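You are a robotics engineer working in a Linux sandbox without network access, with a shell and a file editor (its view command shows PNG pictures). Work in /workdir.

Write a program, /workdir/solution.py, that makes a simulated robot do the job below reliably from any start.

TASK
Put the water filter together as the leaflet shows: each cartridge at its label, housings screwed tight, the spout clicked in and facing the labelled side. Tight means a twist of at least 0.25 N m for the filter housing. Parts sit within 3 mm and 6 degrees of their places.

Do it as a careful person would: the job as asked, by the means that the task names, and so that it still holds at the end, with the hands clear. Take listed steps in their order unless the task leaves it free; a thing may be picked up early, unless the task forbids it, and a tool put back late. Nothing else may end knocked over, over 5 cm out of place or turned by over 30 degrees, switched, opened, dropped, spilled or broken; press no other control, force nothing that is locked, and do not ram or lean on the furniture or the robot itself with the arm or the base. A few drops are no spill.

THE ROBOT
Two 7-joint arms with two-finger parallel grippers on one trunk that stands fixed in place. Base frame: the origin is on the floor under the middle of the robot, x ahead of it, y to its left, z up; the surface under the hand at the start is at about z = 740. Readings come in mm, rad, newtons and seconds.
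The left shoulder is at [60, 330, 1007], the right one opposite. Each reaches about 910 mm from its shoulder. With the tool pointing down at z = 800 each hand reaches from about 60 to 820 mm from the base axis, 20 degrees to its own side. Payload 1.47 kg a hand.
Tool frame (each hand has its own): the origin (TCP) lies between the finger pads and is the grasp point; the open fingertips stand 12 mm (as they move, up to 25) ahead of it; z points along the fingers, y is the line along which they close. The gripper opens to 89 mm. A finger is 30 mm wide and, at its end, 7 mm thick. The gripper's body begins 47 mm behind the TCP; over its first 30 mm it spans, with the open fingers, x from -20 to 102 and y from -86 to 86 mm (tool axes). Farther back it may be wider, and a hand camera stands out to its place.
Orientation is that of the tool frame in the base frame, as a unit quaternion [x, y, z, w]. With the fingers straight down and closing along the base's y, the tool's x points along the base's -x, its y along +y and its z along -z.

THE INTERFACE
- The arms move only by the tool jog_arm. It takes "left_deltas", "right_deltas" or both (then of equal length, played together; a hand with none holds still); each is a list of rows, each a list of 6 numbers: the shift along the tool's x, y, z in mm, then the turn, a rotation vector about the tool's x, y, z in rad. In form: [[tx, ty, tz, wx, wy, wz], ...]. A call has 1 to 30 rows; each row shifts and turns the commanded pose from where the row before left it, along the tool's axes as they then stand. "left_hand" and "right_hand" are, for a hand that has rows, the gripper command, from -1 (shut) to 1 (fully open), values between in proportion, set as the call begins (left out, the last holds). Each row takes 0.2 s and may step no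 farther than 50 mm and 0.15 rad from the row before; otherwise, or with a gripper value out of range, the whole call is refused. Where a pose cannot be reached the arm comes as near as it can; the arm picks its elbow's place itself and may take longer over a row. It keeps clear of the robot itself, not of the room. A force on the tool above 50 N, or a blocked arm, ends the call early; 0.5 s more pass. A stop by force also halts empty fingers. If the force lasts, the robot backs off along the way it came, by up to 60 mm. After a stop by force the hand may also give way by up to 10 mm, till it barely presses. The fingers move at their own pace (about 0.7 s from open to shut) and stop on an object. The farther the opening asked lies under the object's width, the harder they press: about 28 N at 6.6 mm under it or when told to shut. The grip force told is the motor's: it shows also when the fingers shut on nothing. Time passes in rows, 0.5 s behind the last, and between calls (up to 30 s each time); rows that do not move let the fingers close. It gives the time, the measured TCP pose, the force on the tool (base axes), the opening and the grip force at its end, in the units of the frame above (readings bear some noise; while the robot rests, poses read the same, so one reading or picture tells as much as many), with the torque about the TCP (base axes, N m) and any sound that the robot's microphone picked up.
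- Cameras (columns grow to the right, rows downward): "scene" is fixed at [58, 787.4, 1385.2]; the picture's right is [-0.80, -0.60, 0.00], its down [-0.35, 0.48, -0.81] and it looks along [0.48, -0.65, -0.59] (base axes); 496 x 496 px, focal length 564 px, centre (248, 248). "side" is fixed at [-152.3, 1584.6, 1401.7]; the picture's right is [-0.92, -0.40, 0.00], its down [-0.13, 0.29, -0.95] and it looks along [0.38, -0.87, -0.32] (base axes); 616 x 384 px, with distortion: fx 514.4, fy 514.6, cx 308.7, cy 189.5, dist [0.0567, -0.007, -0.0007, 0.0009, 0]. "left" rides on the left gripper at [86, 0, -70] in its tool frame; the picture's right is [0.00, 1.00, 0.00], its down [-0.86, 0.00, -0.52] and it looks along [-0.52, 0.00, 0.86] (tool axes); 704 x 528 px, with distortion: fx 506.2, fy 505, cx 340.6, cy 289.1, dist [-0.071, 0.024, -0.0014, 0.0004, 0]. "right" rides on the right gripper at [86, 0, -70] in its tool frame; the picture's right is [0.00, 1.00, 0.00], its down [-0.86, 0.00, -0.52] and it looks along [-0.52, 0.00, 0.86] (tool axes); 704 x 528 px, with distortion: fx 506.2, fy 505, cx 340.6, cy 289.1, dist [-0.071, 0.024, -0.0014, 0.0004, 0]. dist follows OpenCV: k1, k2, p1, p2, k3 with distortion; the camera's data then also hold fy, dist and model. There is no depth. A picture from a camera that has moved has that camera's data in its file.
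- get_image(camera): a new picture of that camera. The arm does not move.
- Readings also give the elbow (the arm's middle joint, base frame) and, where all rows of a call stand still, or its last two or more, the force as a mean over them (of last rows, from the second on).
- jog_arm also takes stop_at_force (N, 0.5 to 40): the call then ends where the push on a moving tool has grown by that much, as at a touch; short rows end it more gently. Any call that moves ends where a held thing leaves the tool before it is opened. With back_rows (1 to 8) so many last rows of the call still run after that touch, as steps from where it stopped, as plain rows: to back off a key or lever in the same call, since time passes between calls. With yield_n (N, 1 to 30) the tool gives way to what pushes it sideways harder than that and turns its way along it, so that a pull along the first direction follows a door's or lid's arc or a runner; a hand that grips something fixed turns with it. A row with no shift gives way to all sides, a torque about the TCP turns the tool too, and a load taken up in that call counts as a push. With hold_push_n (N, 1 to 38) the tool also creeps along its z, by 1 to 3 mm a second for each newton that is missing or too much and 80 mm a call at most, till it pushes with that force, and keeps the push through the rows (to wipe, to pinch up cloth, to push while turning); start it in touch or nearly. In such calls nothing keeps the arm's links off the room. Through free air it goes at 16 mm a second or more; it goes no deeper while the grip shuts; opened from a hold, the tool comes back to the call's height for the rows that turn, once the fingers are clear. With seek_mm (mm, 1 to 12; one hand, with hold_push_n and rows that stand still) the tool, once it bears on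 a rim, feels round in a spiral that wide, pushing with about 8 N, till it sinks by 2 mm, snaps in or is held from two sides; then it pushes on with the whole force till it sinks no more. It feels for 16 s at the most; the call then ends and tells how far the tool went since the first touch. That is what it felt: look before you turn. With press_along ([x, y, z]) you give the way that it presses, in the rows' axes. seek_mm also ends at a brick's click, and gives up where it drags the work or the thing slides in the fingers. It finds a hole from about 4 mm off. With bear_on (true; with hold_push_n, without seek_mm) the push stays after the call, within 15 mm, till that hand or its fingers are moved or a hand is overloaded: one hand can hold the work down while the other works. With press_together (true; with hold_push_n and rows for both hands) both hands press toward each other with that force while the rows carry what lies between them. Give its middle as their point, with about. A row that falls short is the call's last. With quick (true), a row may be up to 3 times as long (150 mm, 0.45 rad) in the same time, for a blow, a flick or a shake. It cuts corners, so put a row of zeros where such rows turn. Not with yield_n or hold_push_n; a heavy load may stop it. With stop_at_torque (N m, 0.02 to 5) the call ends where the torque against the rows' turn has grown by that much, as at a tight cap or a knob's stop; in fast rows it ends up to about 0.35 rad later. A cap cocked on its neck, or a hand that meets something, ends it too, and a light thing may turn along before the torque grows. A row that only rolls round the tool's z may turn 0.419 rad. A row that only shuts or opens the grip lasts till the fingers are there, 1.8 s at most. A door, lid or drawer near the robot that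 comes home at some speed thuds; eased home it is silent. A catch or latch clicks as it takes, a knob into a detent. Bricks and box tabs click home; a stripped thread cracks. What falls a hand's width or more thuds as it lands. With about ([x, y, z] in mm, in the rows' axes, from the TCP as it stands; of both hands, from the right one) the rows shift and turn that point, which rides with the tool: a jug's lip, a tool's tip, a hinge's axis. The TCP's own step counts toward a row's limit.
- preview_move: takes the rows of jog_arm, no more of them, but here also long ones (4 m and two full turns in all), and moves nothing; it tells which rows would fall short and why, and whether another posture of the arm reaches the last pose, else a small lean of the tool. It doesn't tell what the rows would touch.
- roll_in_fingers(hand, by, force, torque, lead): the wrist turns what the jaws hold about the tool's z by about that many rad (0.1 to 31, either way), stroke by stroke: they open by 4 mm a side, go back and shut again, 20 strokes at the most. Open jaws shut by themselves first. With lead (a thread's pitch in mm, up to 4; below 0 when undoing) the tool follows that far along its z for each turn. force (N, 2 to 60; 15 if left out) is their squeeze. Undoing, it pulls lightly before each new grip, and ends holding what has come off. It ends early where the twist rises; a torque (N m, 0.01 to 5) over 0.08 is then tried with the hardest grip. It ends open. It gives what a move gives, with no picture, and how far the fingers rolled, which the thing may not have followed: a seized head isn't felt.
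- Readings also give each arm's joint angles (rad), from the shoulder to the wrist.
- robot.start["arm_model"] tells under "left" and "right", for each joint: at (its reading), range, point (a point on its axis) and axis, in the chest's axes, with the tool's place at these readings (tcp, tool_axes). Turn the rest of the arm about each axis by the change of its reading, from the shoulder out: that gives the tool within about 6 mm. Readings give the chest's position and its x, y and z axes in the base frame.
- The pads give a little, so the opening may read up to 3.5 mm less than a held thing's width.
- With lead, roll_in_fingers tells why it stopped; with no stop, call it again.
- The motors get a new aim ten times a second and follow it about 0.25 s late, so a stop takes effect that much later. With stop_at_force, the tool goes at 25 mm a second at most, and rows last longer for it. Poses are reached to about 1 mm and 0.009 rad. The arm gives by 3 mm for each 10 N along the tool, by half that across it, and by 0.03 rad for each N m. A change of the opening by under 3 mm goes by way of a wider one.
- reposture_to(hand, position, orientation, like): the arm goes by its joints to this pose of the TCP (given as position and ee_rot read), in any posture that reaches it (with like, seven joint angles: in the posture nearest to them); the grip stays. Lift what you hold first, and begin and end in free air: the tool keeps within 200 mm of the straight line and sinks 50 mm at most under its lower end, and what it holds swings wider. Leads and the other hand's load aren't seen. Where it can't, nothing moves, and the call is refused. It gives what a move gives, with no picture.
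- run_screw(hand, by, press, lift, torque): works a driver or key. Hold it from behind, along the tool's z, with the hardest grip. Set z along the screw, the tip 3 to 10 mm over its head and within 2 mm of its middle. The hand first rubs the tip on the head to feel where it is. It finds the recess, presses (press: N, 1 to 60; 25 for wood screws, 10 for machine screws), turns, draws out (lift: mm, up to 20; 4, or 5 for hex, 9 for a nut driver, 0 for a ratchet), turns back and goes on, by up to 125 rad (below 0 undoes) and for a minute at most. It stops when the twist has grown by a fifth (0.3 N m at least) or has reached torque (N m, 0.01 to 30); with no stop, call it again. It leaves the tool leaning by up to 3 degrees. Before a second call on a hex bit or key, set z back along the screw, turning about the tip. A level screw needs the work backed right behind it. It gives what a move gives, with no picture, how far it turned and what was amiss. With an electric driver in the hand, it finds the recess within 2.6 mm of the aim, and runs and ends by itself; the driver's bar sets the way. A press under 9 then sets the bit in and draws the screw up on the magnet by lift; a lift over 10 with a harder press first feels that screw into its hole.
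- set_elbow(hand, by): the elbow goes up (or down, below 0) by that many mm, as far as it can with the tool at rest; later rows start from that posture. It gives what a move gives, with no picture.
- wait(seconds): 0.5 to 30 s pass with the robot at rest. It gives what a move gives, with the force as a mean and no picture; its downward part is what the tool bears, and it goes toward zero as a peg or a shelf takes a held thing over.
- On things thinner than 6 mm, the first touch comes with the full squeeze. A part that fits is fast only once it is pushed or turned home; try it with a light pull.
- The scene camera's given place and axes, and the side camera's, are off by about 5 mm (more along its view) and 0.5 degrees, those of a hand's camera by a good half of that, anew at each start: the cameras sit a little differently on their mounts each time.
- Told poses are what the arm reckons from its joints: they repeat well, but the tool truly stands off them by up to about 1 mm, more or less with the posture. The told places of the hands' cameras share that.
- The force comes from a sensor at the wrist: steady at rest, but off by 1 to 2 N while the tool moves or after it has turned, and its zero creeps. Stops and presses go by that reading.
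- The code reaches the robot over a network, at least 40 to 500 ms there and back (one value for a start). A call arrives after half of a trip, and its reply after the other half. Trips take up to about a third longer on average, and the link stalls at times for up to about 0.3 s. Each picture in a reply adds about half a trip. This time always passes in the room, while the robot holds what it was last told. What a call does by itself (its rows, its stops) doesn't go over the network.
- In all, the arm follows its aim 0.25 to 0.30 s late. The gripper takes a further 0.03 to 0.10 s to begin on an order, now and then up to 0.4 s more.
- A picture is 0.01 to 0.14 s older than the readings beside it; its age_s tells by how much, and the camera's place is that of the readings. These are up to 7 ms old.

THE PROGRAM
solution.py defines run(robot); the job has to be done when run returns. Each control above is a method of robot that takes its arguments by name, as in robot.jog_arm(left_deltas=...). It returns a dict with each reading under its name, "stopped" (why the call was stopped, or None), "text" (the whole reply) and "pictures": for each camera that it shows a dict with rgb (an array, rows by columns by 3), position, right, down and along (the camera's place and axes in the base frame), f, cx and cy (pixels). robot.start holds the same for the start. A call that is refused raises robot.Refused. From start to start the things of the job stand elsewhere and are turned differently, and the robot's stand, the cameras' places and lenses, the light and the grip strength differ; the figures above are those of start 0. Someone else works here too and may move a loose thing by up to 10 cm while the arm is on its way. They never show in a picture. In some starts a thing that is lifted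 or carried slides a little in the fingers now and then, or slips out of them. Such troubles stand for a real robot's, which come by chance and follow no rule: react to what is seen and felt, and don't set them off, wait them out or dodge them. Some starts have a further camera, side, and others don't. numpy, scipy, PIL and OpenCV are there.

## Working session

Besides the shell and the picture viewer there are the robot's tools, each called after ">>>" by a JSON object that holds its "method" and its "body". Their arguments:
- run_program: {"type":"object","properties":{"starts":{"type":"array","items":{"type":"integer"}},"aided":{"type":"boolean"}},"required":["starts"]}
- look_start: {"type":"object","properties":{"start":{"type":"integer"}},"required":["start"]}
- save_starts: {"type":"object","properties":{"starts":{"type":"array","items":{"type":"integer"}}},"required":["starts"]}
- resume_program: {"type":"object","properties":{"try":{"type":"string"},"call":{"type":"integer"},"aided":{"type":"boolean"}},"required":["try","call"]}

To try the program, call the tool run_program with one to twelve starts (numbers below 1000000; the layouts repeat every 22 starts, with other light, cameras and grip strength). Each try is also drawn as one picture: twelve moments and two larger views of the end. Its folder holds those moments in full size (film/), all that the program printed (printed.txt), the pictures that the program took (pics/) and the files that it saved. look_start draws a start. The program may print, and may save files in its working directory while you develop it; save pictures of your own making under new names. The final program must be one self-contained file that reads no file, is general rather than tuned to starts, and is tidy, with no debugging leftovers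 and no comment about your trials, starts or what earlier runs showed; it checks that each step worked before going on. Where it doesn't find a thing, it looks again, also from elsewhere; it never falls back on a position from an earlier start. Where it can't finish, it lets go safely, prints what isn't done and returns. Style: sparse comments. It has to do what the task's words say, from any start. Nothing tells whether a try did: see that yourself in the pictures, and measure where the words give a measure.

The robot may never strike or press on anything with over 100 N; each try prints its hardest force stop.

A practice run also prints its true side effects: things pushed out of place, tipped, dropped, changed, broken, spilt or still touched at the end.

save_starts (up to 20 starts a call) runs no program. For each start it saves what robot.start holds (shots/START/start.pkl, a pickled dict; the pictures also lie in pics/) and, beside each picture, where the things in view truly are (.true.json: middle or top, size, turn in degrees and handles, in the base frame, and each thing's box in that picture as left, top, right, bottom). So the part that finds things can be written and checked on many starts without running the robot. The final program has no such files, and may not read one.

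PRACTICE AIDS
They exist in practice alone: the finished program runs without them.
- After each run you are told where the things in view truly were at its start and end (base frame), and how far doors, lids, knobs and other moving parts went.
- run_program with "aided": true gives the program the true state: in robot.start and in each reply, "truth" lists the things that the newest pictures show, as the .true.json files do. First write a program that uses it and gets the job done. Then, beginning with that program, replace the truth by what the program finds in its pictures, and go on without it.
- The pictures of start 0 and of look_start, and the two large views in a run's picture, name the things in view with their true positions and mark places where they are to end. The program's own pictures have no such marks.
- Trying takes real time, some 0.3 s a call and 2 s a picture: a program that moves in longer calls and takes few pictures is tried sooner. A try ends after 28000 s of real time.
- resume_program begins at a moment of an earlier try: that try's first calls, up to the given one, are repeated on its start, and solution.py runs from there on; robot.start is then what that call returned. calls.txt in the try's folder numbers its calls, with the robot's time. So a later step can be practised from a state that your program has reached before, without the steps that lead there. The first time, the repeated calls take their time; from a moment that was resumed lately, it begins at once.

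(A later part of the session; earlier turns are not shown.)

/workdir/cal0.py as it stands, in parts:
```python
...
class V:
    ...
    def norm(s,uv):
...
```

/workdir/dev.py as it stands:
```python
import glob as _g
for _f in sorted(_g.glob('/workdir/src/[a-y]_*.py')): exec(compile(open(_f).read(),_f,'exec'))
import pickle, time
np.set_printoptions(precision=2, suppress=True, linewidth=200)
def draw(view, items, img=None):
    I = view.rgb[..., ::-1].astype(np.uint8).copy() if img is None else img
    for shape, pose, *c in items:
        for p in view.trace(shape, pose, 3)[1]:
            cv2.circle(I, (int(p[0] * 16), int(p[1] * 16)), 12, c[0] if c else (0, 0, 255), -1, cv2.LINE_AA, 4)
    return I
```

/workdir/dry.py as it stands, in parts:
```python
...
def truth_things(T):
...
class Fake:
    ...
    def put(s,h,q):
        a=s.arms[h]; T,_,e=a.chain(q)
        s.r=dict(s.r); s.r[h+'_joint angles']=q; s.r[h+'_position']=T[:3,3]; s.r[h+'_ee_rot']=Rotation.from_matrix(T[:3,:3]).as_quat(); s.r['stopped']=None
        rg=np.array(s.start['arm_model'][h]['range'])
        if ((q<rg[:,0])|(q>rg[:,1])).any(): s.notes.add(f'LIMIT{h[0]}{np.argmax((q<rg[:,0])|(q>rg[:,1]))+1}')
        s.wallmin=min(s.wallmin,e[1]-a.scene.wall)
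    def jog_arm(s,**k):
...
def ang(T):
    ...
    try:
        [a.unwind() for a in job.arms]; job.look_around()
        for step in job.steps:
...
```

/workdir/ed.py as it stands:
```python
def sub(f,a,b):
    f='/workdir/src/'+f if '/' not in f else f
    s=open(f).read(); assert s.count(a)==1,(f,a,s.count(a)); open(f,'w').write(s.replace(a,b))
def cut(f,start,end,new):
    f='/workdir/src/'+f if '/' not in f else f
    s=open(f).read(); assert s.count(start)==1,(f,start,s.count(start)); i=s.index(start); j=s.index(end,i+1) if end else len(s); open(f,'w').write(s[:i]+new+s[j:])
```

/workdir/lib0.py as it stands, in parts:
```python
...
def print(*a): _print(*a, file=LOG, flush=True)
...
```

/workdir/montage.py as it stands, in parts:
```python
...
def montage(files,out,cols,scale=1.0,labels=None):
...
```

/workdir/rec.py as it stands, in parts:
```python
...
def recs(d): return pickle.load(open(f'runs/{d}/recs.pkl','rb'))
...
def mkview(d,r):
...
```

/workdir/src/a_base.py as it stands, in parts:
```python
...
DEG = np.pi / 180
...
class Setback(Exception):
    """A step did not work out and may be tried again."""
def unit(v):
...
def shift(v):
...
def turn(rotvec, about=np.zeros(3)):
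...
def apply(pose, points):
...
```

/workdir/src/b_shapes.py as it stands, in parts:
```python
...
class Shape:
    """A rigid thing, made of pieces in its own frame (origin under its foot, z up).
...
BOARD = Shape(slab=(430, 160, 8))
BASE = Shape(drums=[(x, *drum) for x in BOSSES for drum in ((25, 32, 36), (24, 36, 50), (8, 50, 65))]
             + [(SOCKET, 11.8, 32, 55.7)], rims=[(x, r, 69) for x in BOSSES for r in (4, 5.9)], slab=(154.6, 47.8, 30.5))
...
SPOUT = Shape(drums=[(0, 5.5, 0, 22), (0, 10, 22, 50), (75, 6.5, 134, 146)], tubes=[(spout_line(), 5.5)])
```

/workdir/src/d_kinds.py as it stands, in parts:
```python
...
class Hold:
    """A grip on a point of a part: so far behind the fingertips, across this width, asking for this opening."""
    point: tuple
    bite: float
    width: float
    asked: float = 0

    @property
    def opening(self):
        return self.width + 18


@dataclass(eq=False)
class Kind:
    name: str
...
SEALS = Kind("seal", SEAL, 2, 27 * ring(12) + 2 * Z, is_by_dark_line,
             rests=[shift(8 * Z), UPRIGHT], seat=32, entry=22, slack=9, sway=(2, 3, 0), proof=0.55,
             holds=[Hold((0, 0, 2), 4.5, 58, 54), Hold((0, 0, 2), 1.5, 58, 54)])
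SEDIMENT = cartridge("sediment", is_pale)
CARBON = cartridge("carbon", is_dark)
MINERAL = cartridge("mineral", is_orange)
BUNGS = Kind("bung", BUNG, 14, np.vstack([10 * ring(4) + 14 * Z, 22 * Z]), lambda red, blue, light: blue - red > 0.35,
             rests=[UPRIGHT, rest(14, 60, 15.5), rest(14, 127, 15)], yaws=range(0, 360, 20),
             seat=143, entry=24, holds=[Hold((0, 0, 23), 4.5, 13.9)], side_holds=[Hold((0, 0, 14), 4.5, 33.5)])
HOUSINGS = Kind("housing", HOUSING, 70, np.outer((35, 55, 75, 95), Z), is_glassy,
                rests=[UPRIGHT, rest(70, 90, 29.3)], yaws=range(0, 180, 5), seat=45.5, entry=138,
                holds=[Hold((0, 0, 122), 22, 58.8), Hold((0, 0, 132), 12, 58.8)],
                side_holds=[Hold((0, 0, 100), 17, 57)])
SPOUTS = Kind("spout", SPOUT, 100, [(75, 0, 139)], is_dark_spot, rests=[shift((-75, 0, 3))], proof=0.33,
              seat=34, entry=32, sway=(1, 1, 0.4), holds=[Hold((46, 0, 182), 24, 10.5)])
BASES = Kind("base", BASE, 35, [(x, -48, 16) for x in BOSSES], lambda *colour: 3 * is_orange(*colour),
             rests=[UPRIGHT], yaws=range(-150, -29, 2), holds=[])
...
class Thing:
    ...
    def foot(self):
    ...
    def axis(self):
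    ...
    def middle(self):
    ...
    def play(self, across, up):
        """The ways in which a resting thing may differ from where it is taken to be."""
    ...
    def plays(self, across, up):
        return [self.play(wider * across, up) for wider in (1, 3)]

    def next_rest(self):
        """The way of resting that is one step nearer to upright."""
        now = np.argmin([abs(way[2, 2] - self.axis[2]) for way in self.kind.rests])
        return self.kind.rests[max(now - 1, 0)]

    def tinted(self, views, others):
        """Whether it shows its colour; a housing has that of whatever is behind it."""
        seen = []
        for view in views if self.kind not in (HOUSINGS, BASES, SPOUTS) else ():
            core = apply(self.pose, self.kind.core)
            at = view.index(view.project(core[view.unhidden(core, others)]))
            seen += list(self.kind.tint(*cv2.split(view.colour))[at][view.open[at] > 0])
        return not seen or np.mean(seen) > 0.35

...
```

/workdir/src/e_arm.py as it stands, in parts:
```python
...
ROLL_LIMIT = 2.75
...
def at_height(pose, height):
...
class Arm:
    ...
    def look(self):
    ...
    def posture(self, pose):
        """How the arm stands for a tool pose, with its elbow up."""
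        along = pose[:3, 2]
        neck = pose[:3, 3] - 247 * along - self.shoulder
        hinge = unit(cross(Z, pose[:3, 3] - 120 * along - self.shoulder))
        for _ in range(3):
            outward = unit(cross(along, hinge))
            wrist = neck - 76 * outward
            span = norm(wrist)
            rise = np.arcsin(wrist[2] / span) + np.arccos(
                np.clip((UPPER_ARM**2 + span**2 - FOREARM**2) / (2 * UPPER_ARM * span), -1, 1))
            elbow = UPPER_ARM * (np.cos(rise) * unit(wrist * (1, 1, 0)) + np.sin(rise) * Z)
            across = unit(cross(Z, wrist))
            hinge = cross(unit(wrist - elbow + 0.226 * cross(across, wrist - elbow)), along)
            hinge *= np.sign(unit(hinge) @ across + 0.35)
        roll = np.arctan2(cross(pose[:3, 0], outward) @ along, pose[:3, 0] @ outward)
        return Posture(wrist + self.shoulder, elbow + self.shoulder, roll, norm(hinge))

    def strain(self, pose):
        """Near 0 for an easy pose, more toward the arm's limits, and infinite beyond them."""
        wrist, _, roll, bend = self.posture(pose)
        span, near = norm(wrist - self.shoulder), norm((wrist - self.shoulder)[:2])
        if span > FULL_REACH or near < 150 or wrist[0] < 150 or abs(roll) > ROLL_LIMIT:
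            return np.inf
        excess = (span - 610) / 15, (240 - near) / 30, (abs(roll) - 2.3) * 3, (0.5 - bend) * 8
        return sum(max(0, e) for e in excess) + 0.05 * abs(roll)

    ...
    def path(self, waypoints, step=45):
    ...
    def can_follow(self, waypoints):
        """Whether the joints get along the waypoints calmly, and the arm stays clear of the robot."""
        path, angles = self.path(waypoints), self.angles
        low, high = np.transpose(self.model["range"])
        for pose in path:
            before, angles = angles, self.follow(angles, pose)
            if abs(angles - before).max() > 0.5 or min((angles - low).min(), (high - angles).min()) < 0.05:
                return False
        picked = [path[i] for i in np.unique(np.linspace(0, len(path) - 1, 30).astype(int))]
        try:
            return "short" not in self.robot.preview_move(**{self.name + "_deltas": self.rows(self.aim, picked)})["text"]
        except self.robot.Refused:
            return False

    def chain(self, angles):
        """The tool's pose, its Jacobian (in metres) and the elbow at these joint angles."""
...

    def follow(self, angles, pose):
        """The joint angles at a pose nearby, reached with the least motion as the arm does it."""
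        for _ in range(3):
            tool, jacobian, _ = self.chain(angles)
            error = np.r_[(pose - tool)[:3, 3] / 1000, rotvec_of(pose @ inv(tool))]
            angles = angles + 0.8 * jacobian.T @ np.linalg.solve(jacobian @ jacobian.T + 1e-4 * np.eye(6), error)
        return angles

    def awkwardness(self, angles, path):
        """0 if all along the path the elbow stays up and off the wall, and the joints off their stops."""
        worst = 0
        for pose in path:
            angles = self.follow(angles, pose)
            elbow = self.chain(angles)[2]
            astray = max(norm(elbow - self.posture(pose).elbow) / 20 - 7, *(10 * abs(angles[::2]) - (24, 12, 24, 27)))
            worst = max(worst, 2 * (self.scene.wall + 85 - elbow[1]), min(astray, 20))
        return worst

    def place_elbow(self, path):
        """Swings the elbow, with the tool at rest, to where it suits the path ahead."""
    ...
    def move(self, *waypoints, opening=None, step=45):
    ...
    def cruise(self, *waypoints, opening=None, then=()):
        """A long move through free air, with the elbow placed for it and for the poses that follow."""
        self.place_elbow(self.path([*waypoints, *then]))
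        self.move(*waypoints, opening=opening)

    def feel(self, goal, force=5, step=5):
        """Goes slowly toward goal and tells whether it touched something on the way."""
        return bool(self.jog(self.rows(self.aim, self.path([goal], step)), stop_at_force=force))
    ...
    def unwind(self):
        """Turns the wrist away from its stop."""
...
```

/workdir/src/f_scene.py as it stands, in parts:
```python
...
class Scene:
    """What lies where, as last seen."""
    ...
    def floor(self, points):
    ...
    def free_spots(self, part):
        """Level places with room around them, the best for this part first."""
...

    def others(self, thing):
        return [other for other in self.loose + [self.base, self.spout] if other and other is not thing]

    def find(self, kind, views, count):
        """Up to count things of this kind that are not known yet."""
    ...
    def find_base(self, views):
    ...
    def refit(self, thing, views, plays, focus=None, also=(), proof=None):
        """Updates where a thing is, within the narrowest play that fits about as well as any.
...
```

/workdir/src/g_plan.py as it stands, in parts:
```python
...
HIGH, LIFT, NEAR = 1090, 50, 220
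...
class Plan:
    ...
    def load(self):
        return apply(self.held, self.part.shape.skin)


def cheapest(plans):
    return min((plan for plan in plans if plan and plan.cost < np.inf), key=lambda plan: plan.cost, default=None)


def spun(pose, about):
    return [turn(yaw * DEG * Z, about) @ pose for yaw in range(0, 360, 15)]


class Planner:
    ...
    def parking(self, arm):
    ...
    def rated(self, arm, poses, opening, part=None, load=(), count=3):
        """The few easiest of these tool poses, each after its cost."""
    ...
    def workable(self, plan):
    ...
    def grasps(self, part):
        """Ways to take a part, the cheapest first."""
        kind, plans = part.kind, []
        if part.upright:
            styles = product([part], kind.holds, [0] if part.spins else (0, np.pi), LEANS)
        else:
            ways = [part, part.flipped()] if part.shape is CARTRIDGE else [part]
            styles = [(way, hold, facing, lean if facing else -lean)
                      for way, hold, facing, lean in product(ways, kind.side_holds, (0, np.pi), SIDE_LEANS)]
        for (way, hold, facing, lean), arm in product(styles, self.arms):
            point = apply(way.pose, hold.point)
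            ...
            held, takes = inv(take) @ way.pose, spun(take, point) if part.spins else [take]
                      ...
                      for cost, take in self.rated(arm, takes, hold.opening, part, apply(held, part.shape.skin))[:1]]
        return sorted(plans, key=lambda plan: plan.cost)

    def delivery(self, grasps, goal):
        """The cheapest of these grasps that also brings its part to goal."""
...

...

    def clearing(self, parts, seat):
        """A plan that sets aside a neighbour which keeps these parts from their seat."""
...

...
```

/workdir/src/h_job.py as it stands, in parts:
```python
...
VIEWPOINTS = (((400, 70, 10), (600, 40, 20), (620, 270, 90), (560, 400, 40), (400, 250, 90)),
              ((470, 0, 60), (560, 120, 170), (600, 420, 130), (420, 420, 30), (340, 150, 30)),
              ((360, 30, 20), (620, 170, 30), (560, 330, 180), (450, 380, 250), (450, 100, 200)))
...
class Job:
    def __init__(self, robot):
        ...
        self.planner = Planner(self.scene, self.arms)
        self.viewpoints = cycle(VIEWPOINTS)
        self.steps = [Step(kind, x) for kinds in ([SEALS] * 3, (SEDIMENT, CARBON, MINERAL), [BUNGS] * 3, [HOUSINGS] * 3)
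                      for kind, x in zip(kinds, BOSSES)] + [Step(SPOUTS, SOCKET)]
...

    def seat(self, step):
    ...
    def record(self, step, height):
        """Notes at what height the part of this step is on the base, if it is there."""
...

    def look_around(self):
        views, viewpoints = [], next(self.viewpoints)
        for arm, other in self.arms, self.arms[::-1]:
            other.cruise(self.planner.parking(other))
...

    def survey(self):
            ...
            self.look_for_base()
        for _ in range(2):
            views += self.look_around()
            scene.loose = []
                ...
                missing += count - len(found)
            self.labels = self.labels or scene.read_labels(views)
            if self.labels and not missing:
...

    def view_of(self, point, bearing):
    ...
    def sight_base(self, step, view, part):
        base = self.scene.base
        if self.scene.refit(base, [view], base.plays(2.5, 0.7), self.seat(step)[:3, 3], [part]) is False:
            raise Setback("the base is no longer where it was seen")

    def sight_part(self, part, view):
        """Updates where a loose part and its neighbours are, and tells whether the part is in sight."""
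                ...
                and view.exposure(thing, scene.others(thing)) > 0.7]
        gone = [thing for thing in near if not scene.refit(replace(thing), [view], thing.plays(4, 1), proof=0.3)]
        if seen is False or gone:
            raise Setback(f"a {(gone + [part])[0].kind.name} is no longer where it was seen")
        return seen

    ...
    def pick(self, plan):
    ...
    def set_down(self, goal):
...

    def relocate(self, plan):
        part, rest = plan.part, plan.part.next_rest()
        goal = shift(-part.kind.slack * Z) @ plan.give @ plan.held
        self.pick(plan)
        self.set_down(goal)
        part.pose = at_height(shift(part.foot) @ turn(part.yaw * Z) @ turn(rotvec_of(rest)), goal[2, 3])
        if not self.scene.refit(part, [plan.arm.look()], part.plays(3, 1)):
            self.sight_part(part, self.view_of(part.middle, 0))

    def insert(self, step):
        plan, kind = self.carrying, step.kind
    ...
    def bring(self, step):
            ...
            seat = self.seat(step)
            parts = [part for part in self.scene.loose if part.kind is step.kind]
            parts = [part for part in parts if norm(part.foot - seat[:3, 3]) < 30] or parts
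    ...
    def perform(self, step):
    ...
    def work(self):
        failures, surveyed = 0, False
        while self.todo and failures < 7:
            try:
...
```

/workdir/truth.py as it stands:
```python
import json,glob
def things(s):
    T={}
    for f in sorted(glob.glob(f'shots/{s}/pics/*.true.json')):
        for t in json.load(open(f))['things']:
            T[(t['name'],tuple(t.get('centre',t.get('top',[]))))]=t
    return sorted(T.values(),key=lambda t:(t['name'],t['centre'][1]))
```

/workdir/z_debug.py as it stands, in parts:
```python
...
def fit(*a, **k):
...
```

```bash
cd /workdir; cat > sv.py <<'EOF'
from rec import *
def surveys(d):
    R=recs(d); out=[]
    for i,r in enumerate(R):
        if 'survey' in r:
            sc=Scene(); sc.base=Thing(Shape(*r['shape']),r['base'],BASES); sc.board=Thing(BOARD,r['board'])
            out.append((i,sc,r['survey']))
    return out
def truths(views): return list({(t['name'],tuple(np.round(np.array(t['centre'])/8))):t for v in views for t in (v.picture['truth'] or [])}.values())
EOF
cat > tmp/a.py <<'EOF'
from sv import *
d='014_start3'
ims=[]
for k in 0,1,2:
    i,sc,V=surveys(d)[k]
    views=[mkview(d,v) for v in V[5:10]]
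    pose=shift((710,-148,751))@turn((-160-90)*DEG*Z)@shift(-36*X)
    ims+=[draw(v,[(SPOUT,pose)]) for v in views]
    print([round(fit(SPOUT,pose,[v],Thing(SPOUT,pose,SPOUTS).play(5,1),apply(pose,100*Z))[1],2) for v in views],fit(SPOUT,pose,views,Thing(SPOUT,pose,SPOUTS).play(5,1),apply(pose,100*Z))[1])
montage.montage(ims,'tmp/m.png',5,0.5)
EOF
./py tmp/a.py
```

```text
[0.0, np.float64(0.52), np.float64(0.53), np.float64(0.55), 0.0] 0.5298701298701298
[0.0, np.float64(0.63), np.float64(0.57), np.float64(0.47), 0.0] 0.5747800586510264
[0.0, np.float64(0.55), 0.0, 0.0, 0.0] 0.5114754098360655
```

View /workdir/tmp/m.png

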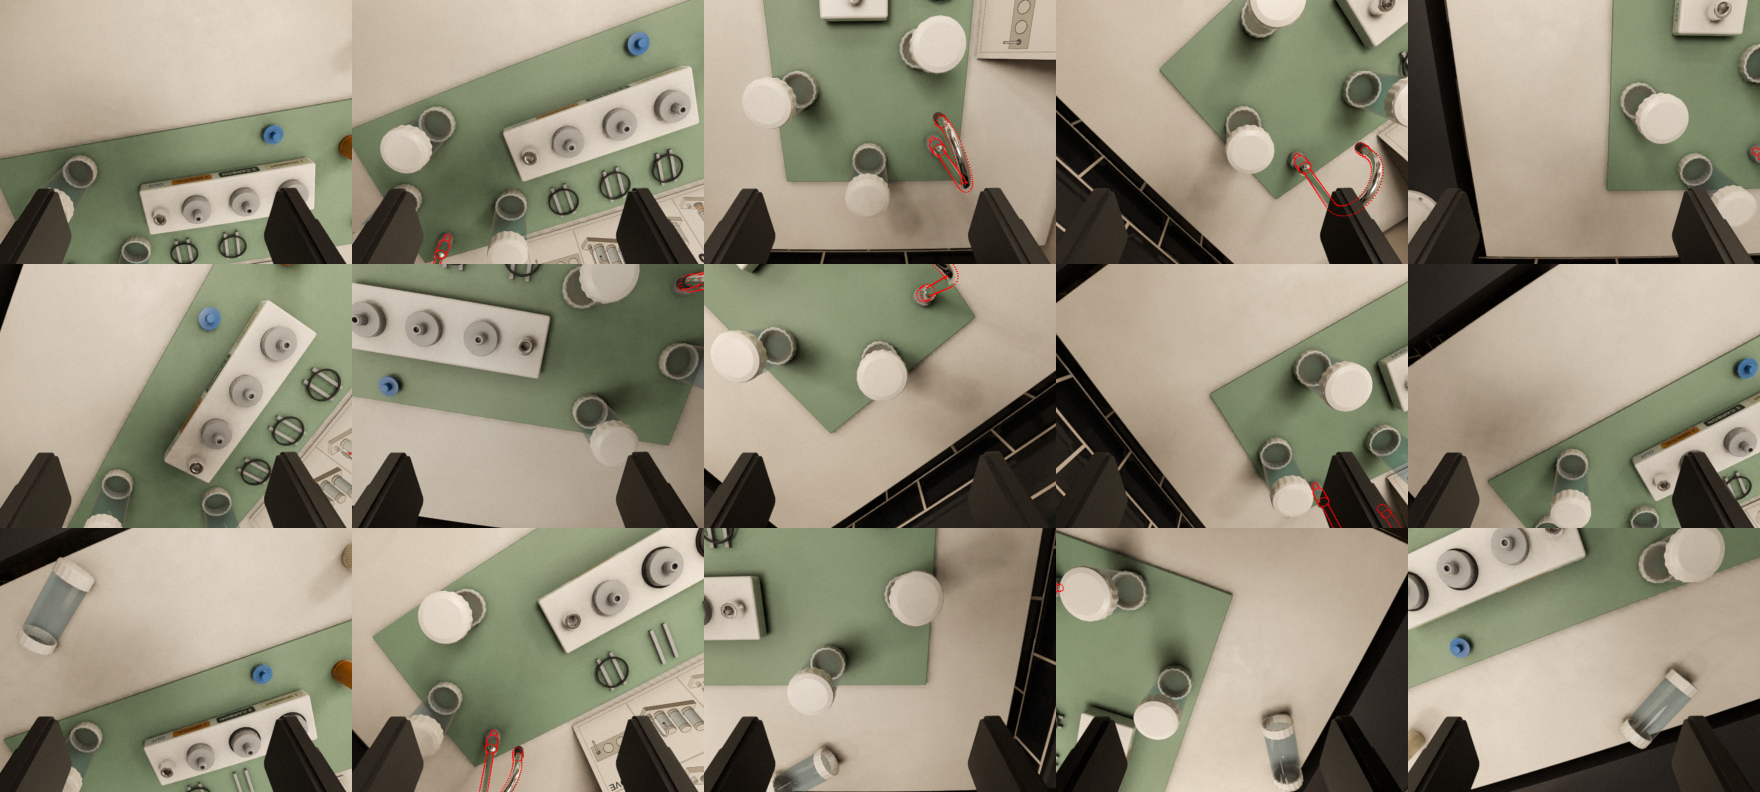

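```bash
cd /workdir; cat > tmp/a.py <<'EOF'
from ed import *
# arms
sub('e_arm.py','''            hinge *= np.sign(unit(hinge) @ across + 0.35)
''','''            sense = np.sign(unit(hinge) @ across + 0.35)
            hinge *= sense
''')
sub('e_arm.py','roll, norm(hinge))','roll, sense * norm(hinge))')
sub('e_arm.py','or abs(roll) > ROLL_LIMIT:','or abs(roll) > ROLL_LIMIT or bend < 0.35:')
sub('e_arm.py','(0.5 - bend) * 8','(0.6 - bend) * 8')
sub('e_arm.py','''            before, angles = angles, self.follow(angles, pose)
            if abs(angles - before).max() > 0.5 or min((angles - low).min(), (high - angles).min()) < 0.05:
''','''            before, angles = angles, self.follow(angles, pose, raise_elbow=True)
            if abs(angles - before).max() > 0.5 or min(*(angles - low), *(high - angles), angles[5] - 0.25) < 0.05:
''')
sub('e_arm.py','''    def follow(self, angles, pose):
        """The joint angles at a pose nearby, reached with the least motion as the arm does it."""
        for _ in range(3):
            tool, jacobian, _ = self.chain(angles)
''','''    def follow(self, angles, pose, raise_elbow=False):
        """The joint angles at a pose nearby, reached with the least motion as the arm does it."""
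        upper_arm = raise_elbow * (np.arange(7) == 2)
        angles = angles - upper_arm * angles.clip(-0.1, 0.1)
        for _ in range(3):
            tool, jacobian, _ = self.chain(angles)
            jacobian[:, upper_arm] = 0
''')
# scene
sub('d_kinds.py','return [self.play(wider * across, up) for wider in (1, 3)]','return [self.play(across, up), self.play(3 * across, 2 * up)]')
sub('h_job.py','''        gone = [thing for thing in near if not scene.refit(replace(thing), [view], thing.plays(4, 1), proof=0.3)]
        if seen is False or gone:
            raise Setback(f"a {(gone + [part])[0].kind.name} is no longer where it was seen")
''','''        gone = [thing for thing in near if not scene.refit(thing, [view], thing.plays(3, 1), proof=0.3)]
        gone += [part] if seen is False else []
        scene.loose = [thing for thing in scene.loose if thing not in gone]
        if gone:
            raise Setback(f"a {gone[-1].kind.name} is no longer where it was seen")
''')
sub('h_job.py','base.plays(2.5, 0.7)','base.plays(2.5, 1)')
sub('h_job.py','''        self.viewpoints = cycle(VIEWPOINTS)
''','''        self.further_viewpoints = cycle(VIEWPOINTS[1:])
''')
sub('h_job.py','''    def look_around(self):
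        views, viewpoints = [], next(self.viewpoints)
''','''    def look_around(self, viewpoints):
        views = []
''')
cut('h_job.py','''        for _ in range(2):
            views += self.look_around()''','''            self.labels = self.labels or''','''        for viewpoints in VIEWPOINTS[0], next(self.further_viewpoints):
            views += self.look_around(viewpoints)
            scene.base.pose = at_height(scene.base.pose, *scene.floor([scene.base.foot]))
            if not scene.refit(scene.base, views, scene.base.plays(5, 1)) and not scene.find_base(views):
                continue
            scene.loose = [thing for thing in scene.loose if scene.refit(thing, views, thing.plays(3, 1)) is not False]
            missing = 0
            for kind in BUNGS, HOUSINGS, MINERAL, CARBON, SEALS, SEDIMENT, SPOUTS:
                count = sum(step.kind is kind and step.height is None for step in self.todo) - len(scene.parts(kind))
                found = scene.find(kind, views, count)
                scene.loose += found
                missing += count - len(found)
''')
sub('h_job.py','parts = [part for part in self.scene.loose if part.kind is step.kind]','parts = self.scene.parts(step.kind)')
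sub('f_scene.py','''    def others(self, thing):''','''    def parts(self, kind):
        return [thing for thing in self.loose if thing.kind is kind]

    def others(self, thing):''')
sub('d_kinds.py',' proof=0.33,',' proof=0.4,')
sub('/workdir/dry.py','job.look_around()','job.look_around(VIEWPOINTS[0])')
sub('/workdir/dry.py',"        s.wallmin=min(","        if q[5]<0.2: s.notes.add('FLIP')\n        s.wallmin=min(")
EOF
./py tmp/a.py; (./py dry.py 0 1 10 > tmp/d1.txt 2>&1 &  ./py dry.py 14 15 12 > tmp/d2.txt 2>&1; wait); cat tmp/d1.txt tmp/d2.txt
```

```text
0 115.0 13 sea:l1 sea:l1 sea:l2 sed:l0 car~:l3(179/32>255/-58) car:l0 min:l0 bun:l0 bun:l0 bun:l1 hou:l2 hou~:r4(0/38>180/-52) hou:l0 !FLIP hou:r2 spo:r2 | wall 89 rep 19 cpu 70
1 65.0 13 sea:l1 sea:l2 sea:r1 sed:l1 car:l0 min:r0 bun:l0 bun:l0 bun:l1 hou:l2 hou:r2 hou~:r3(181/32>135/-58) hou:r1 spo:r1 | wall 95 rep 4 cpu 40
10 15.0 13 sea:l1 sea:r1 sea:l2 sed:l1 car:l0 min:r0 bun:l0 bun:l1 bun:l1 hou:r3 hou:r2 hou~:r3(179/32>135/-58) hou:r1 spo:r0 | wall 93 rep 5 cpu 38
14 65.0 13 sea:l2 sea:l2 sea:r3 sed:l0 car:l0 min:l1 bun:l0 bun:l1 FAIL no bung is in reach | wall 119 rep 2 cpu 16
15 65.0 13 sea:l1 sea:l2 sea:r1 sed:l0 car:l0 min:l0 bun:l0 bun:l0 bun:l1 hou:l8(135/-16>165/-16) hou:r2 FAIL no housing is in reach | wall 117 rep 2 cpu 24
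12 65.0 13 sea:l1 sea:l2 sea:r1 sed:l0 car:l1 min:l1 bun:l0 bun:l0 bun:l0 hou:l5(105/-16>180/-16) hou:r2 hou~:r2(175/-44>225/46) hou:r1 !FLIP spo:r1 | wall 103 rep 6 cpu 52
```

```bash
cd /workdir; cat > setup.py <<'EOF'
from dry import *
def setup(n,upto):
    r=Fake(n%22); job=Job(r); r.arms={a.name:a for a in job.arms}; r.notes=set(); sc=job.scene
    T=[t for k in (n%22,n%22+22) if k<40 for t in things(k)]
    by=[t for t in T if t['name']=='filter base'][0]['centre'][1]
    sc.base=Thing(BASE,shift((593,by,748))@turn(-np.pi/2*Z),BASES); sc.board=Thing(BOARD,shift((613,by,740))@turn(-np.pi/2*Z))
    for t in truth_things(T):
        if all(norm(t.middle-o.middle)>10 for o in sc.loose): sc.loose.append(t)
    for st in job.steps[:upto]:
        c=[t for t in sc.parts(st.kind) if t.upright] or sc.parts(st.kind)
        sc.loose.remove(c[0]); job.record(st,st.kind.seat)
    for a in job.arms: a.unwind(); a.cruise(job.planner.parking(a))
    return r,job,sc
EOF
cat > tmp/a.py <<'EOF'
from setup import *
for n,upto in (0,11),(12,11),(14,8),(14,11),(15,11):
    r,job,sc=setup(n,upto); st=job.steps[upto]
    p=sc.parts(st.kind)[0]
    print(n,'by',sc.base.foot[1],p.kind.name,p.middle,'axis',p.axis, [(t.kind.name[:3],t.middle[:2]) for t in sc.loose if t is not p])
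    for g in job.planner.grasps(p): print('   ',g.arm.name,ang(g.take),round(g.cost,1),job.planner.workable(replace(g,give=g.take)),end=';')
    print()
EOF
./py tmp/a.py
```

```text
0 by 115.0 housing [382.  -70.  770.7] axis [-1.  0.  0.] [('spo', array([ 722.31, -231.83]))]
    right 180/-2 1.7 True;    right 0/2 2.3 True;    right 0/38 3.6 True;    right 0/32 3.8 True;    right 180/-32 3.9 True;
12 by 65.0 housing [377.99 -23.17 770.7 ] axis [-1.    0.09  0.  ] [('spo', array([ 722.31, -281.83]))]
    left 175/-2 1.0 True;    right 175/-38 1.1 True;    left 355/2 1.1 True;    right 175/-44 1.1 True;    right 175/-2 1.3 True;    left 175/-44 1.3 True;    right 355/2 1.4 True;    left 175/-38 2.0 True;    right 355/32 2.2 True;    left 175/-8 2.3 True;    right 355/38 2.3 True;    right 175/-32 2.3 True;    left 355/8 2.4 True;    right 175/-8 2.4 True;    right 355/8 2.5 True;    left 175/-50 2.8 True;    right 175/-50 3.0 True;    right 175/-14 3.1 True;    right 355/14 3.2 True;    left 355/32 3.2 True;    left 175/-32 3.3 True;    left 355/38 3.3 True;    right 355/26 3.4 True;    right 175/-26 3.4 True;    right 355/20 3.4 True;    right 175/-20 3.4 True;
14 by 65.0 bung [410.78 413.17 755.3 ] axis [-0.78 -0.17 -0.6 ] [('hou', array([ 514., -323.])), ('hou', array([ 374.  , -215.03])), ('hou', array([ 668., -145.])), ('spo', array([ 722.31, -281.83]))]
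    left 192/-2 2.1 True;
14 by 65.0 housing [ 374.   -215.03  769.7 ] axis [-1.    0.02  0.  ] [('spo', array([ 722.31, -281.83]))]
    right 179/-2 3.5 True;    right 359/2 6.2 True;
15 by 65.0 housing [ 353.99 -233.79  769.7 ] axis [-0.99 -0.1   0.  ] [('spo', array([ 722.31, -281.83]))]
    right 186/-2 5.2 True;
```

```bash
cd /workdir; cat >> setup.py <<'EOF'
def blind(job):
    sc=job.scene
    Arm.look=lambda s:None; Arm.calibrate=lambda s,v:v; sc.refit=job.sight_part=lambda *a,**k:True
    job.sight_load=lambda v:None; job.in_place=lambda step,*a:job.record(step,step.kind.seat) or True; job.check_grip=lambda:None
    def tell(part):
        for b in (90,180,270): job.view_of(part.middle,part.yaw+b*DEG)
        part.ends_told=True
    job.tell_ends=tell; job.click=lambda:None
def verbose(r):
    oj=r.jog_arm; import traceback
    def jog(**k):
        Q=[]; op=r.put; r.put=lambda h,q:(Q.append(q),op(h,q))
        out=oj(**k); r.put=op; h='left' if 'left_deltas' in k else 'right'
        if len(Q)>6: print(h[0],'>'.join(f.name for f in traceback.extract_stack()[-6:-2]),ang(r.arms[h].chain(Q[-1])[0]),out[h+'_position'].round(),'q',Q[-1].round(1),'minq6',np.min(Q,0)[5].round(2))
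        return out
    r.jog_arm=jog
EOF
cat > tmp/a.py <<'EOF'
from setup import *
for n,upto in (0,11),(12,11):
    r,job,sc=setup(n,upto); st=job.steps[upto]; blind(job); verbose(r)
    job.perform(st)
EOF
./py tmp/a.py | grep -v -E "settle|descend"
```

```text
r view_of>travel>cruise>move 90/10 [ 382. -124.  890.] q [-0.6 -0.5  1.   2.5  0.7  0.9  1.6] minq6 0.92
r view_of>travel>cruise>move 180/10 [436. -70. 890.] q [-0.5  0.4  1.2  2.1 -0.2  1.1  0.8] minq6 0.91
r travel>make_way>cruise>move 305/-14 [ 340. -290. 1090.] q [-0.2 -0.6  0.1  2.2  0.3  1.7 -2.3] minq6 1.08
l view_of>travel>cruise>move 270/10 [382. -16. 890.] q [0.2 0.  0.6 2.3 0.2 0.7 2.2] minq6 0.71
l travel>make_way>cruise>move 55/-14 [ 340.  450. 1090.] q [ 0.5 -0.6 -0.7  2.  -0.2  1.7 -2.3] minq6 0.71
r pick>travel>cruise>move 0/38 [349. -70. 853.] q [-0.3 -0.6  1.4  2.9  0.2  0.1 -2.2] minq6 0.11
r bring>relocate>pick>feel 0/38 [349. -70. 774.] q [-0.8 -0.7  1.9  2.8  0.2 -0.2 -2. ] minq6 -0.18
r set_down>travel>cruise>move 180/-52 [380. -45. 875.] q [ 0.1 -0.2  0.8  2.6 -1.5  0.6  2.3] minq6 0.42
r bring>relocate>set_down>feel 180/-52 [380. -45. 831.] q [ 0.1  0.   0.8  2.6 -1.7  0.8  2.5] minq6 0.62
r relocate>set_down>release>move 180/-52 [380. -45. 917.] q [ 0.2 -0.3  0.7  2.7 -1.3  0.5  2.1] minq6 0.5
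r pick>travel>cruise>move 165/-12 [383. -45. 932.] q [ 0.5 -0.2  0.3  2.4 -0.2  0.9  1.2] minq6 0.49
r perform>bring>pick>feel 165/-12 [383. -45. 861.] q [ 0.5 -0.   0.3  2.4 -0.3  0.6  1.3] minq6 0.64
r insert>travel>cruise>move 225/-12 [ 593.   55. 1088.] q [ 0.5  0.5  0.3  1.1 -0.1  1.4 -0.1] minq6 0.81
r perform>bring>insert>feel 225/-12 [593.  55. 980.] q [ 0.4  0.5  0.3  1.4 -0.1  1.  -0.1] minq6 1.04
r perform>bring>insert>feel 225/-12 [593.  55. 906.] q [ 0.4  0.6  0.2  1.5 -0.1  0.9 -0.1] minq6 0.86
r <module>>perform>release>move 225/-12 [593.  55. 969.] q [ 0.4  0.5  0.3  1.4 -0.1  1.  -0.1] minq6 0.87
r view_of>travel>cruise>move 85/10 [373. -77. 890.] q [-0.3 -0.3  0.9  2.5  0.5  0.8  1.9] minq6 0.79
r travel>make_way>cruise>move 305/-14 [ 340. -340. 1090.] q [ 0.3 -0.6 -0.4  2.2  0.   1.7 -2.1] minq6 0.79
l view_of>travel>cruise>move 175/0 [411. -26. 898.] q [ 0.4  0.2  0.4  2.  -0.1  0.9  0.8] minq6 0.94
l view_of>travel>cruise>move 265/10 [383.  31. 890.] q [ 0.3 -0.1  0.4  2.4  0.2  0.7  2. ] minq6 0.74
l travel>make_way>cruise>move 55/-14 [ 340.  450. 1090.] q [ 0.7 -0.7 -0.8  2.  -0.3  1.8 -2.1] minq6 0.74
r pick>travel>cruise>move 175/-44 [345. -20. 853.] q [-0.4 -0.9  1.7  2.7  0.6  0.3  0.9] minq6 0.29
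r bring>relocate>pick>feel 175/-44 [345. -20. 774.] q [-0.7 -0.9  2.   2.6  0.7  0.1  0.9] minq6 0.07
r set_down>travel>cruise>move 225/46 [345. -13. 875.] q [-1.7 -0.8  2.3  1.4  0.4  1.9 -0.3] minq6 0.26
r bring>relocate>set_down>feel 225/46 [345. -13. 831.] q [-1.7 -0.9  2.3  1.5  0.4  1.8 -0.3] minq6 1.84
r relocate>set_down>release>move 225/46 [345. -13. 917.] q [-1.7 -0.8  2.3  1.4  0.4  2.  -0.3] minq6 1.85
r pick>travel>cruise>move 180/-8 [343. -15. 931.] q [-0.3 -0.4  1.1  2.3  0.3  0.9  0.6] minq6 0.91
r perform>bring>pick>feel 180/-8 [343. -15. 861.] q [-0.5 -0.3  1.4  2.4  0.2  0.7  0.7] minq6 0.66
r insert>travel>cruise>move 225/-8 [ 593.    5. 1088.] q [-0.1  0.7  1.1  1.1 -0.6  1.5  0.1] minq6 0.85
r perform>bring>insert>feel 225/-8 [593.   5. 980.] q [-0.2  0.7  1.1  1.4 -0.6  1.2  0.1] minq6 1.24
r perform>bring>insert>feel 225/-8 [593.   5. 906.] q [-0.2  0.8  1.   1.6 -0.7  1.1  0.2] minq6 1.08
r <module>>perform>release>move 225/-8 [593.   5. 968.] q [-0.2  0.7  1.1  1.5 -0.6  1.2  0.1] minq6 1.09
```

```bash
cd /workdir; cat > tmp/a.py <<'EOF'
from ed import *
sub('e_arm.py','''            astray = max(norm(elbow - self.posture(pose).elbow) / 20 - 7, *(10 * abs(angles[::2]) - (24, 12, 24, 27)))
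''','''            astray = max(norm(elbow - self.posture(pose).elbow) / 20 - 7, 30 * (0.4 - angles[5]),
                         *(10 * abs(angles[::2]) - (24, 12, 24, 27)))
''')
sub('e_arm.py','''        self.move(*waypoints, opening=opening)

    def feel''','''        self.move(*waypoints, opening=opening)
        self.place_elbow(self.path(list(then)))

    def feel''')
cut('g_plan.py','def cheapest(plans):','def spun','''def ranked(plans):
    return sorted((plan for plan in plans if plan.cost < np.inf), key=lambda plan: plan.cost)


''')
sub('g_plan.py','''        return apply(self.held, self.part.shape.skin)
''','''        return apply(self.held, self.part.shape.skin)

    def suits(self, rest):
        """Whether the hand stays steep enough when it lets the part rest in that way."""
        return (rest @ inv(self.held))[2, 2] < -0.42
''')
sub('g_plan.py','''        return sorted(plans, key=lambda plan: plan.cost)

    def delivery''','''        return ranked(plans)

    def delivery''')
cut('g_plan.py','    def delivery(','    def clearing','''    def deliveries(self, grasps, goal):
        """Plans that bring a part to goal with these grasps, the cheapest first."""
        plans = []
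        for plan in grasps:
            part = plan.part
            if plans and part.upright and plans[0].cost <= plan.cost:
                break
            give = shift(part.kind.slack * Z) @ goal @ inv(plan.held)
            gives = spun(give, goal[:3, 3]) if replace(part, pose=goal).spins else [give]
            plans = ranked(plans + [replace(plan, cost=plan.cost + cost, give=give)
                                    for cost, give in self.rated(plan.arm, gives, plan.hold.opening, part, plan.load)])
        return plans

    def prospect(self, part, pose, seat):
        """The cost of the next move toward its seat, were the part to rest at pose."""
        was, part.pose = part.pose, pose
        plans = [plan for plan in self.grasps(part) if plan.suits(part.rests[0])]
        if part.upright and seat is not None:
            plans = self.deliveries(plans, seat)
        part.pose = was
        return plans[0].cost if plans else np.inf

    def relocation(self, part, seat=None, away_from=()):
        """A plan to set a part down on a free spot from which it can go on: more nearly upright, or else turned."""
        spots = [spot for spot in self.scene.free_spots(part)
                 if all(norm((spot - point)[:2]) > NEAR for point in away_from)
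                 and any(300 < norm((spot - arm.shoulder)[:2]) < 630 for arm in self.arms
                         if seat is None or norm((seat[:3, 3] - arm.shoulder)[:2]) < 660)]
        for rest in part.rests:
            grasps, offers = [plan for plan in self.grasps(part) if plan.suits(rest)], []
            for spot in spots if grasps else ():
                goals = spun(shift(spot) @ rest, spot)[::24 if replace(part, pose=rest).spins else 2]
                for goal in goals:
                    plans = self.deliveries(grasps, goal)
                    onward = self.prospect(part, goal, seat) if plans else np.inf
                    if onward < np.inf:
                        offers.append([replace(plan, cost=plan.cost + onward, aside=True) for plan in plans[:8]])
                if len(offers) >= 3 * len(goals):
                    break
            for plan in ranked(sum(offers, []))[:30]:
                if part.upright or self.workable(plan):
                    return plan
        return None

    def advance(self, parts, seat):
        """A plan that brings one of these parts to its seat, or else stands it up or hands it over."""
        direct = ranked(plan for part in parts if part.upright for plan in self.deliveries(self.grasps(part), seat))
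        detours = (self.relocation(part, seat) for part in sorted(parts, key=lambda part: part.upright)
                   if part.kind.side_holds)
        return direct[0] if direct else next(filter(None, detours), None)

''')
cut('d_kinds.py','    def next_rest(self):','    def tinted','''    @property
    def rests(self):
        """The way of resting that is one step nearer to upright, and the present one."""
        now = np.argmin([abs(way[2, 2] - self.axis[2]) for way in self.kind.rests])
        return self.kind.rests[max(now - 1, 0):now + 1]

''')
cut('h_job.py','    def relocate(','    def insert','''    def relocate(self, plan):
        part = plan.part
        goal = shift(-part.kind.slack * Z) @ plan.give @ plan.held
        self.pick(plan)
        self.set_down(goal)
        part.pose = shift((part.foot - goal[:3, 3]) * (1, 1, 0)) @ goal
        if not self.scene.refit(part, [plan.arm.look()], part.plays(3, 1)):
            self.sight_part(part, self.view_of(part.middle, 0))

''')
EOF
./py tmp/a.py; (./py dry.py 0 1 10 6 13 19 > tmp/d1.txt 2>&1 &  ./py dry.py 14 15 12 8 17 21 > tmp/d2.txt 2>&1; wait); cat tmp/d1.txt tmp/d2.txt
```

```text
0 115.0 13 sea:l1 sea:l1 sea:l2 sed:l0 car~:l3(179/32>255/-58) car:l0 min:l0 bun:l0 bun:l0 bun:l1 hou:l2 hou~:r4(0/38>180/-52) hou:l0 !FLIP hou:r2 spo:r2 | wall 93 rep 27 cpu 60
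1 65.0 13 sea:l1 sea:l2 sea:r1 sed:l1 car:l0 min:r0 bun:l0 bun:l0 bun:l1 hou:l2 hou:r2 hou~:r3(181/32>135/-58) hou:r1 spo:r1 | wall 95 rep 4 cpu 38
10 15.0 13 sea:l1 sea:r1 sea:l2 sed:l1 car:l0 min:r0 bun:l0 bun:l1 bun:l1 hou:r3 hou:r2 hou~:r3(179/32>135/-58) hou:r1 spo:r0 | wall 93 rep 5 cpu 39
6 65.0 13 sea:l1 sea:l2 sea:r1 sed~:l4(179/32>225/-58) sed:l0 car:l0 min:l0 bun:l0 bun:l0 bun:r0 hou:l8(135/-16>165/-16) hou:r2 hou:r2 spo:r1 | wall 94 rep 4 cpu 38
13 15.0 13 sea:l1 sea:r1 sea:l2 sed:l0 car:l0 min:l0 bun:l0 bun:l0 bun~:l2(164/14>135/-46) bun:l1 hou:r3 hou:r2 hou:r1 spo:r0 | wall 104 rep 7 cpu 41
19 65.0 13 sea:l1 sea:l2 sea:r1 sed~:l4(171/32>90/-58) sed:l0 car:l0 min:r1 bun:l0 bun:l0 bun:l1 hou:l9(135/-16>165/-16) hou:r2 hou:r1 spo:r1 | wall 110 rep 3 cpu 34
14 65.0 13 sea:l2 sea:l2 sea:r3 sed:l0 car:l0 min:l1 bun:l0 bun:l1 bun~:l3(192/-2>330/-2) bun~:l1(150/32>270/-35) bun~:l2(270/32>120/-28) bun:l1 hou~:r5(179/-2>90/-2) hou~:r1(270/32>255/-58) hou:l0 hou:r2 hou:r2 spo:r1 | wall 119 rep 4 cpu 68
15 65.0 13 sea:l1 sea:l2 sea:r1 sed:l0 car:l0 min:l0 bun:l0 bun:l0 bun:l1 hou:l8(135/-16>165/-16) hou:r2 hou~:r7(186/-2>90/-2) hou~:r3(270/32>135/-58) hou:r1 spo:r1 | wall 117 rep 3 cpu 38
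12 65.0 13 sea:l1 sea:l2 sea:r1 sed:l0 car:l1 min:l1 bun:l0 bun:l0 bun:l0 hou:l5(105/-16>180/-16) hou:r2 hou~:r2(175/-44>225/46) hou:r1 spo:r1 | wall 103 rep 12 cpu 50
8 65.0 13 sea:l1 sea:l2 sea:r1 sed~:l6(180/-2>270/-2) sed~:l3(90/32>210/-58) sed:l0 car:l0 min:l0 bun:l0 bun:l0 bun:l1 hou:l6(120/-16>180/-16) hou:r2 hou:r1 spo:r1 | wall 88 rep 3 cpu 48
17 65.0 13 sea:l2 sea:l2 sea:r1 sed:l0 car~:l1(153/-38>210/52) car:l0 min:l1 bun:l0 bun:l0 bun:l1 hou:l0 hou:r2 hou:r1 spo:r1 | wall 90 rep 3 cpu 35
21 165.0 13 sea:l1 sea:l1 sea:l1 sed:l0 car:l0 min~:l3(178/32>135/-58) min:l0 bun:l0 bun:l0 bun:l1 hou:l3 hou:l6(135/-16>240/-16) hou:r3 spo:r4 | wall 85 rep 7 cpu 33
```

```bash
cd /workdir; cat > tmp/a.py <<'EOF'
from ed import *
sub('e_arm.py','bend < 0.35','bend < 0.45')
sub('e_arm.py','(0.6 - bend) * 8','(0.65 - bend) * 8')
EOF
./py tmp/a.py;  (./py dry.py 0 > tmp/d1.txt 2>&1 &  ./py dry.py 12 > tmp/d2.txt 2>&1; wait); cat tmp/d1.txt tmp/d2.txt; ./mk && sed -i 's/failures < 7/failures < 3/' solution.py
```

```text
0 115.0 13 sea:l1 sea:l1 sea:l2 sed:l0 car~:l4(179/32>255/-58) car:l1 min:l0 bun:l0 bun:l0 bun:l1 hou:l2 hou~:r5(0/38>180/-52) hou:l0 !FLIP hou:r2 spo:r2 | wall 93 rep 27 cpu 55
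12 65.0 13 sea:l1 sea:l2 sea:r1 sed:l0 car:l1 min:l1 bun:l0 bun:l0 bun:l0 hou:l5(105/-16>120/-16) hou:r2 hou~:r3(175/-44>240/46) hou:r1 spo:r1 | wall 103 rep 14 cpu 43
```

>>> {"method": "run_program", "body": {"starts": [0,14,2], "aided": true}}

```text
start 0: the program ran to its end; ended at 1023 s after 414 calls; force stops 0; side effects: none; picture: runs/015_start0/film.png
truly, at the start (base frame, mm): housing seal middle [718.0, 215.0, 758.0], turned -90.0 degrees; sediment cartridge middle [581.0, 413.0, 800.0], turned -54.0 degrees; cartridge bung middle [735.0, 326.0, 763.0], turned 127.0 degrees; housing seal middle [718.0, 115.0, 758.0], turned -90.0 degrees; carbon cartridge middle [378.0, 422.0, 760.0], turned 89.0 degrees; cartridge bung middle [440.0, 507.0, 755.0], turned -57.0 degrees; housing seal middle [718.0, 15.0, 758.0], turned -90.0 degrees; mineral cartridge middle [538.0, 333.0, 800.0], turned -113.0 degrees; cartridge bung middle [672.0, 412.0, 763.0], turned -19.0 degrees; filter housing middle [380.0, -70.0, 770.0], turned 90.0 degrees; filter housing middle [557.0, -215.0, 820.0], turned -130.0 degrees; filter housing middle [616.0, -103.0, 820.0], turned 83.0 degrees; filter spout middle [710.0, -198.0, 852.0], turned -160.0 degrees; filter base middle [593.0, 115.0, 783.0], turned -90.0 degrees; prep board middle [613.0, 115.0, 757.0], turned -90.0 degrees
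truly, at the end (base frame, mm): housing seal middle [593.0, 225.0, 783.0], turned 160.0 degrees; sediment cartridge middle [593.0, 225.0, 851.0], turned -114.0 degrees; cartridge bung middle [593.0, 141.0, 907.0], turned 81.0 degrees; housing seal middle [593.0, 140.0, 783.0], turned 176.0 degrees; carbon cartridge middle [593.0, 141.0, 851.0], turned 60.0 degrees; cartridge bung middle [593.0, 56.0, 907.0], turned -117.0 degrees; housing seal middle [593.0, 56.0, 783.0], turned 129.0 degrees; mineral cartridge middle [593.0, 56.0, 851.0], turned -173.0 degrees; cartridge bung middle [593.0, 226.0, 907.0], turned -49.0 degrees; filter housing middle [593.0, 55.0, 857.0], turned -16.0 degrees; filter housing middle [593.0, 140.0, 857.0], turned -169.0 degrees; filter housing middle [593.0, 225.0, 857.0], turned 148.0 degrees; filter spout middle [557.0, -10.0, 883.0], turned -90.0 degrees; filter base middle [593.0, 115.0, 783.0], turned -90.0 degrees; prep board middle [613.0, 115.0, 757.0], turned -90.0 degrees; leaflet middle [883.0, 115.0, 873.0], turned -90.0 degrees
The filter is assembled.
t 1023 cpu 218 calls 414 wall 94

start 14: the program ran to its end; ended at 724 s after 387 calls; force stops 0; side effects: none; picture: runs/015_start14/film.png
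truly, at the start (base frame, mm): housing seal middle [718.0, 165.0, 758.0], turned -90.0 degrees; sediment cartridge middle [536.0, 337.0, 800.0], turned -38.0 degrees; cartridge bung middle [475.0, 541.0, 755.0], turned 66.0 degrees; housing seal middle [718.0, 65.0, 758.0], turned -90.0 degrees; carbon cartridge middle [682.0, 363.0, 800.0], turned 144.0 degrees; cartridge bung middle [696.0, 233.0, 763.0], turned 102.0 degrees; housing seal middle [718.0, -35.0, 758.0], turned -90.0 degrees; mineral cartridge middle [399.0, 334.0, 792.0], turned -136.0 degrees; cartridge bung middle [410.0, 413.0, 754.0], turned -168.0 degrees; filter housing middle [372.0, -215.0, 769.0], turned 89.0 degrees; filter housing middle [514.0, -323.0, 820.0], turned -10.0 degrees; filter housing middle [668.0, -145.0, 820.0], turned -178.0 degrees; filter spout middle [710.0, -248.0, 852.0], turned -160.0 degrees; filter base middle [593.0, 65.0, 783.0], turned -90.0 degrees
truly, at the end (base frame, mm): housing seal middle [593.0, 175.0, 783.0], turned -12.0 degrees; sediment cartridge middle [593.0, 175.0, 851.0], turned -105.0 degrees; cartridge bung middle [594.0, 90.0, 907.0], turned 11.0 degrees; housing seal middle [593.0, 90.0, 783.0], turned 155.0 degrees; carbon cartridge middle [594.0, 90.0, 851.0], turned 64.0 degrees; cartridge bung middle [594.0, 176.0, 907.0], turned 102.0 degrees; housing seal middle [593.0, 6.0, 783.0], turned -37.0 degrees; mineral cartridge middle [594.0, 5.0, 851.0], turned 119.0 degrees; cartridge bung middle [410.0, 413.0, 754.0], turned -168.0 degrees; filter housing middle [372.0, -215.0, 769.0], turned 89.0 degrees; filter housing middle [514.0, -323.0, 820.0], turned -10.0 degrees; filter housing middle [668.0, -145.0, 820.0], turned -178.0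 degrees; filter spout middle [709.0, -248.0, 852.0], turned -159.0 degrees; filter base middle [593.0, 65.0, 783.0], turned -90.0 degrees
sediment cartridge at place 1: something is in the way of the left hand
bung at place 2: a bung is no longer where it was seen
bung at place 3: no bung is in reach
bung at place 3: no bung is in reach
bung at place 3: no bung is in reach
Not done: bung at place 3, housing at place 1, housing at place 2, housing at place 3, spout
t 724 cpu 282 calls 387 wall 122

start 2: the program ran to its end; ended at 1166 s after 480 calls; force stops 0; side effects: none; picture: runs/015_start2/film.png
truly, at the start (base frame, mm): housing seal middle [718.0, 115.0, 758.0], turned -90.0 degrees; sediment cartridge middle [486.0, 403.0, 800.0], turned -4.0 degrees; cartridge bung middle [501.0, 29.0, 763.0], turned 131.0 degrees; housing seal middle [718.0, 15.0, 758.0], turned -90.0 degrees; carbon cartridge middle [591.0, 523.0, 792.0], turned -77.0 degrees; cartridge bung middle [751.0, 255.0, 763.0], turned -27.0 degrees; housing seal middle [718.0, -85.0, 758.0], turned -90.0 degrees; mineral cartridge middle [409.0, 224.0, 792.0], turned 170.0 degrees; cartridge bung middle [551.0, 396.0, 763.0], turned -7.0 degrees; filter housing middle [477.0, -108.0, 820.0], turned -113.0 degrees; filter housing middle [527.0, -343.0, 820.0], turned -179.0 degrees; filter housing middle [605.0, -228.0, 820.0], turned -153.0 degrees; filter spout middle [710.0, -298.0, 852.0], turned -160.0 degrees; filter base middle [593.0, 15.0, 783.0], turned -90.0 degrees; prep board middle [613.0, 15.0, 757.0], turned -90.0 degrees
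truly, at the end (base frame, mm): housing seal middle [592.0, 126.0, 783.0], turned 175.0 degrees; sediment cartridge middle [593.0, 125.0, 851.0], turned -19.0 degrees; cartridge bung middle [593.0, -45.0, 907.0], turned 26.0 degrees; housing seal middle [593.0, -45.0, 783.0], turned 157.0 degrees; carbon cartridge middle [593.0, 40.0, 851.0], turned -167.0 degrees; cartridge bung middle [593.0, 40.0, 907.0], turned -73.0 degrees; housing seal middle [593.0, 40.0, 783.0], turned -81.0 degrees; mineral cartridge middle [593.0, -45.0, 851.0], turned 81.0 degrees; cartridge bung middle [593.0, 125.0, 907.0], turned -36.0 degrees; filter housing middle [592.0, 125.0, 857.0], turned -33.0 degrees; filter housing middle [593.0, 40.0, 857.0], turned 171.0 degrees; filter housing middle [593.0, -45.0, 857.0], turned -146.0 degrees; filter spout middle [703.0, -209.0, 756.0], turned 96.0 degrees
spout: the spout is not properly in the fingers
spout: the spout does not go in
spout: no spout is in reach
Not done: spout
t 1166 cpu 257 calls 480 wall 134
```

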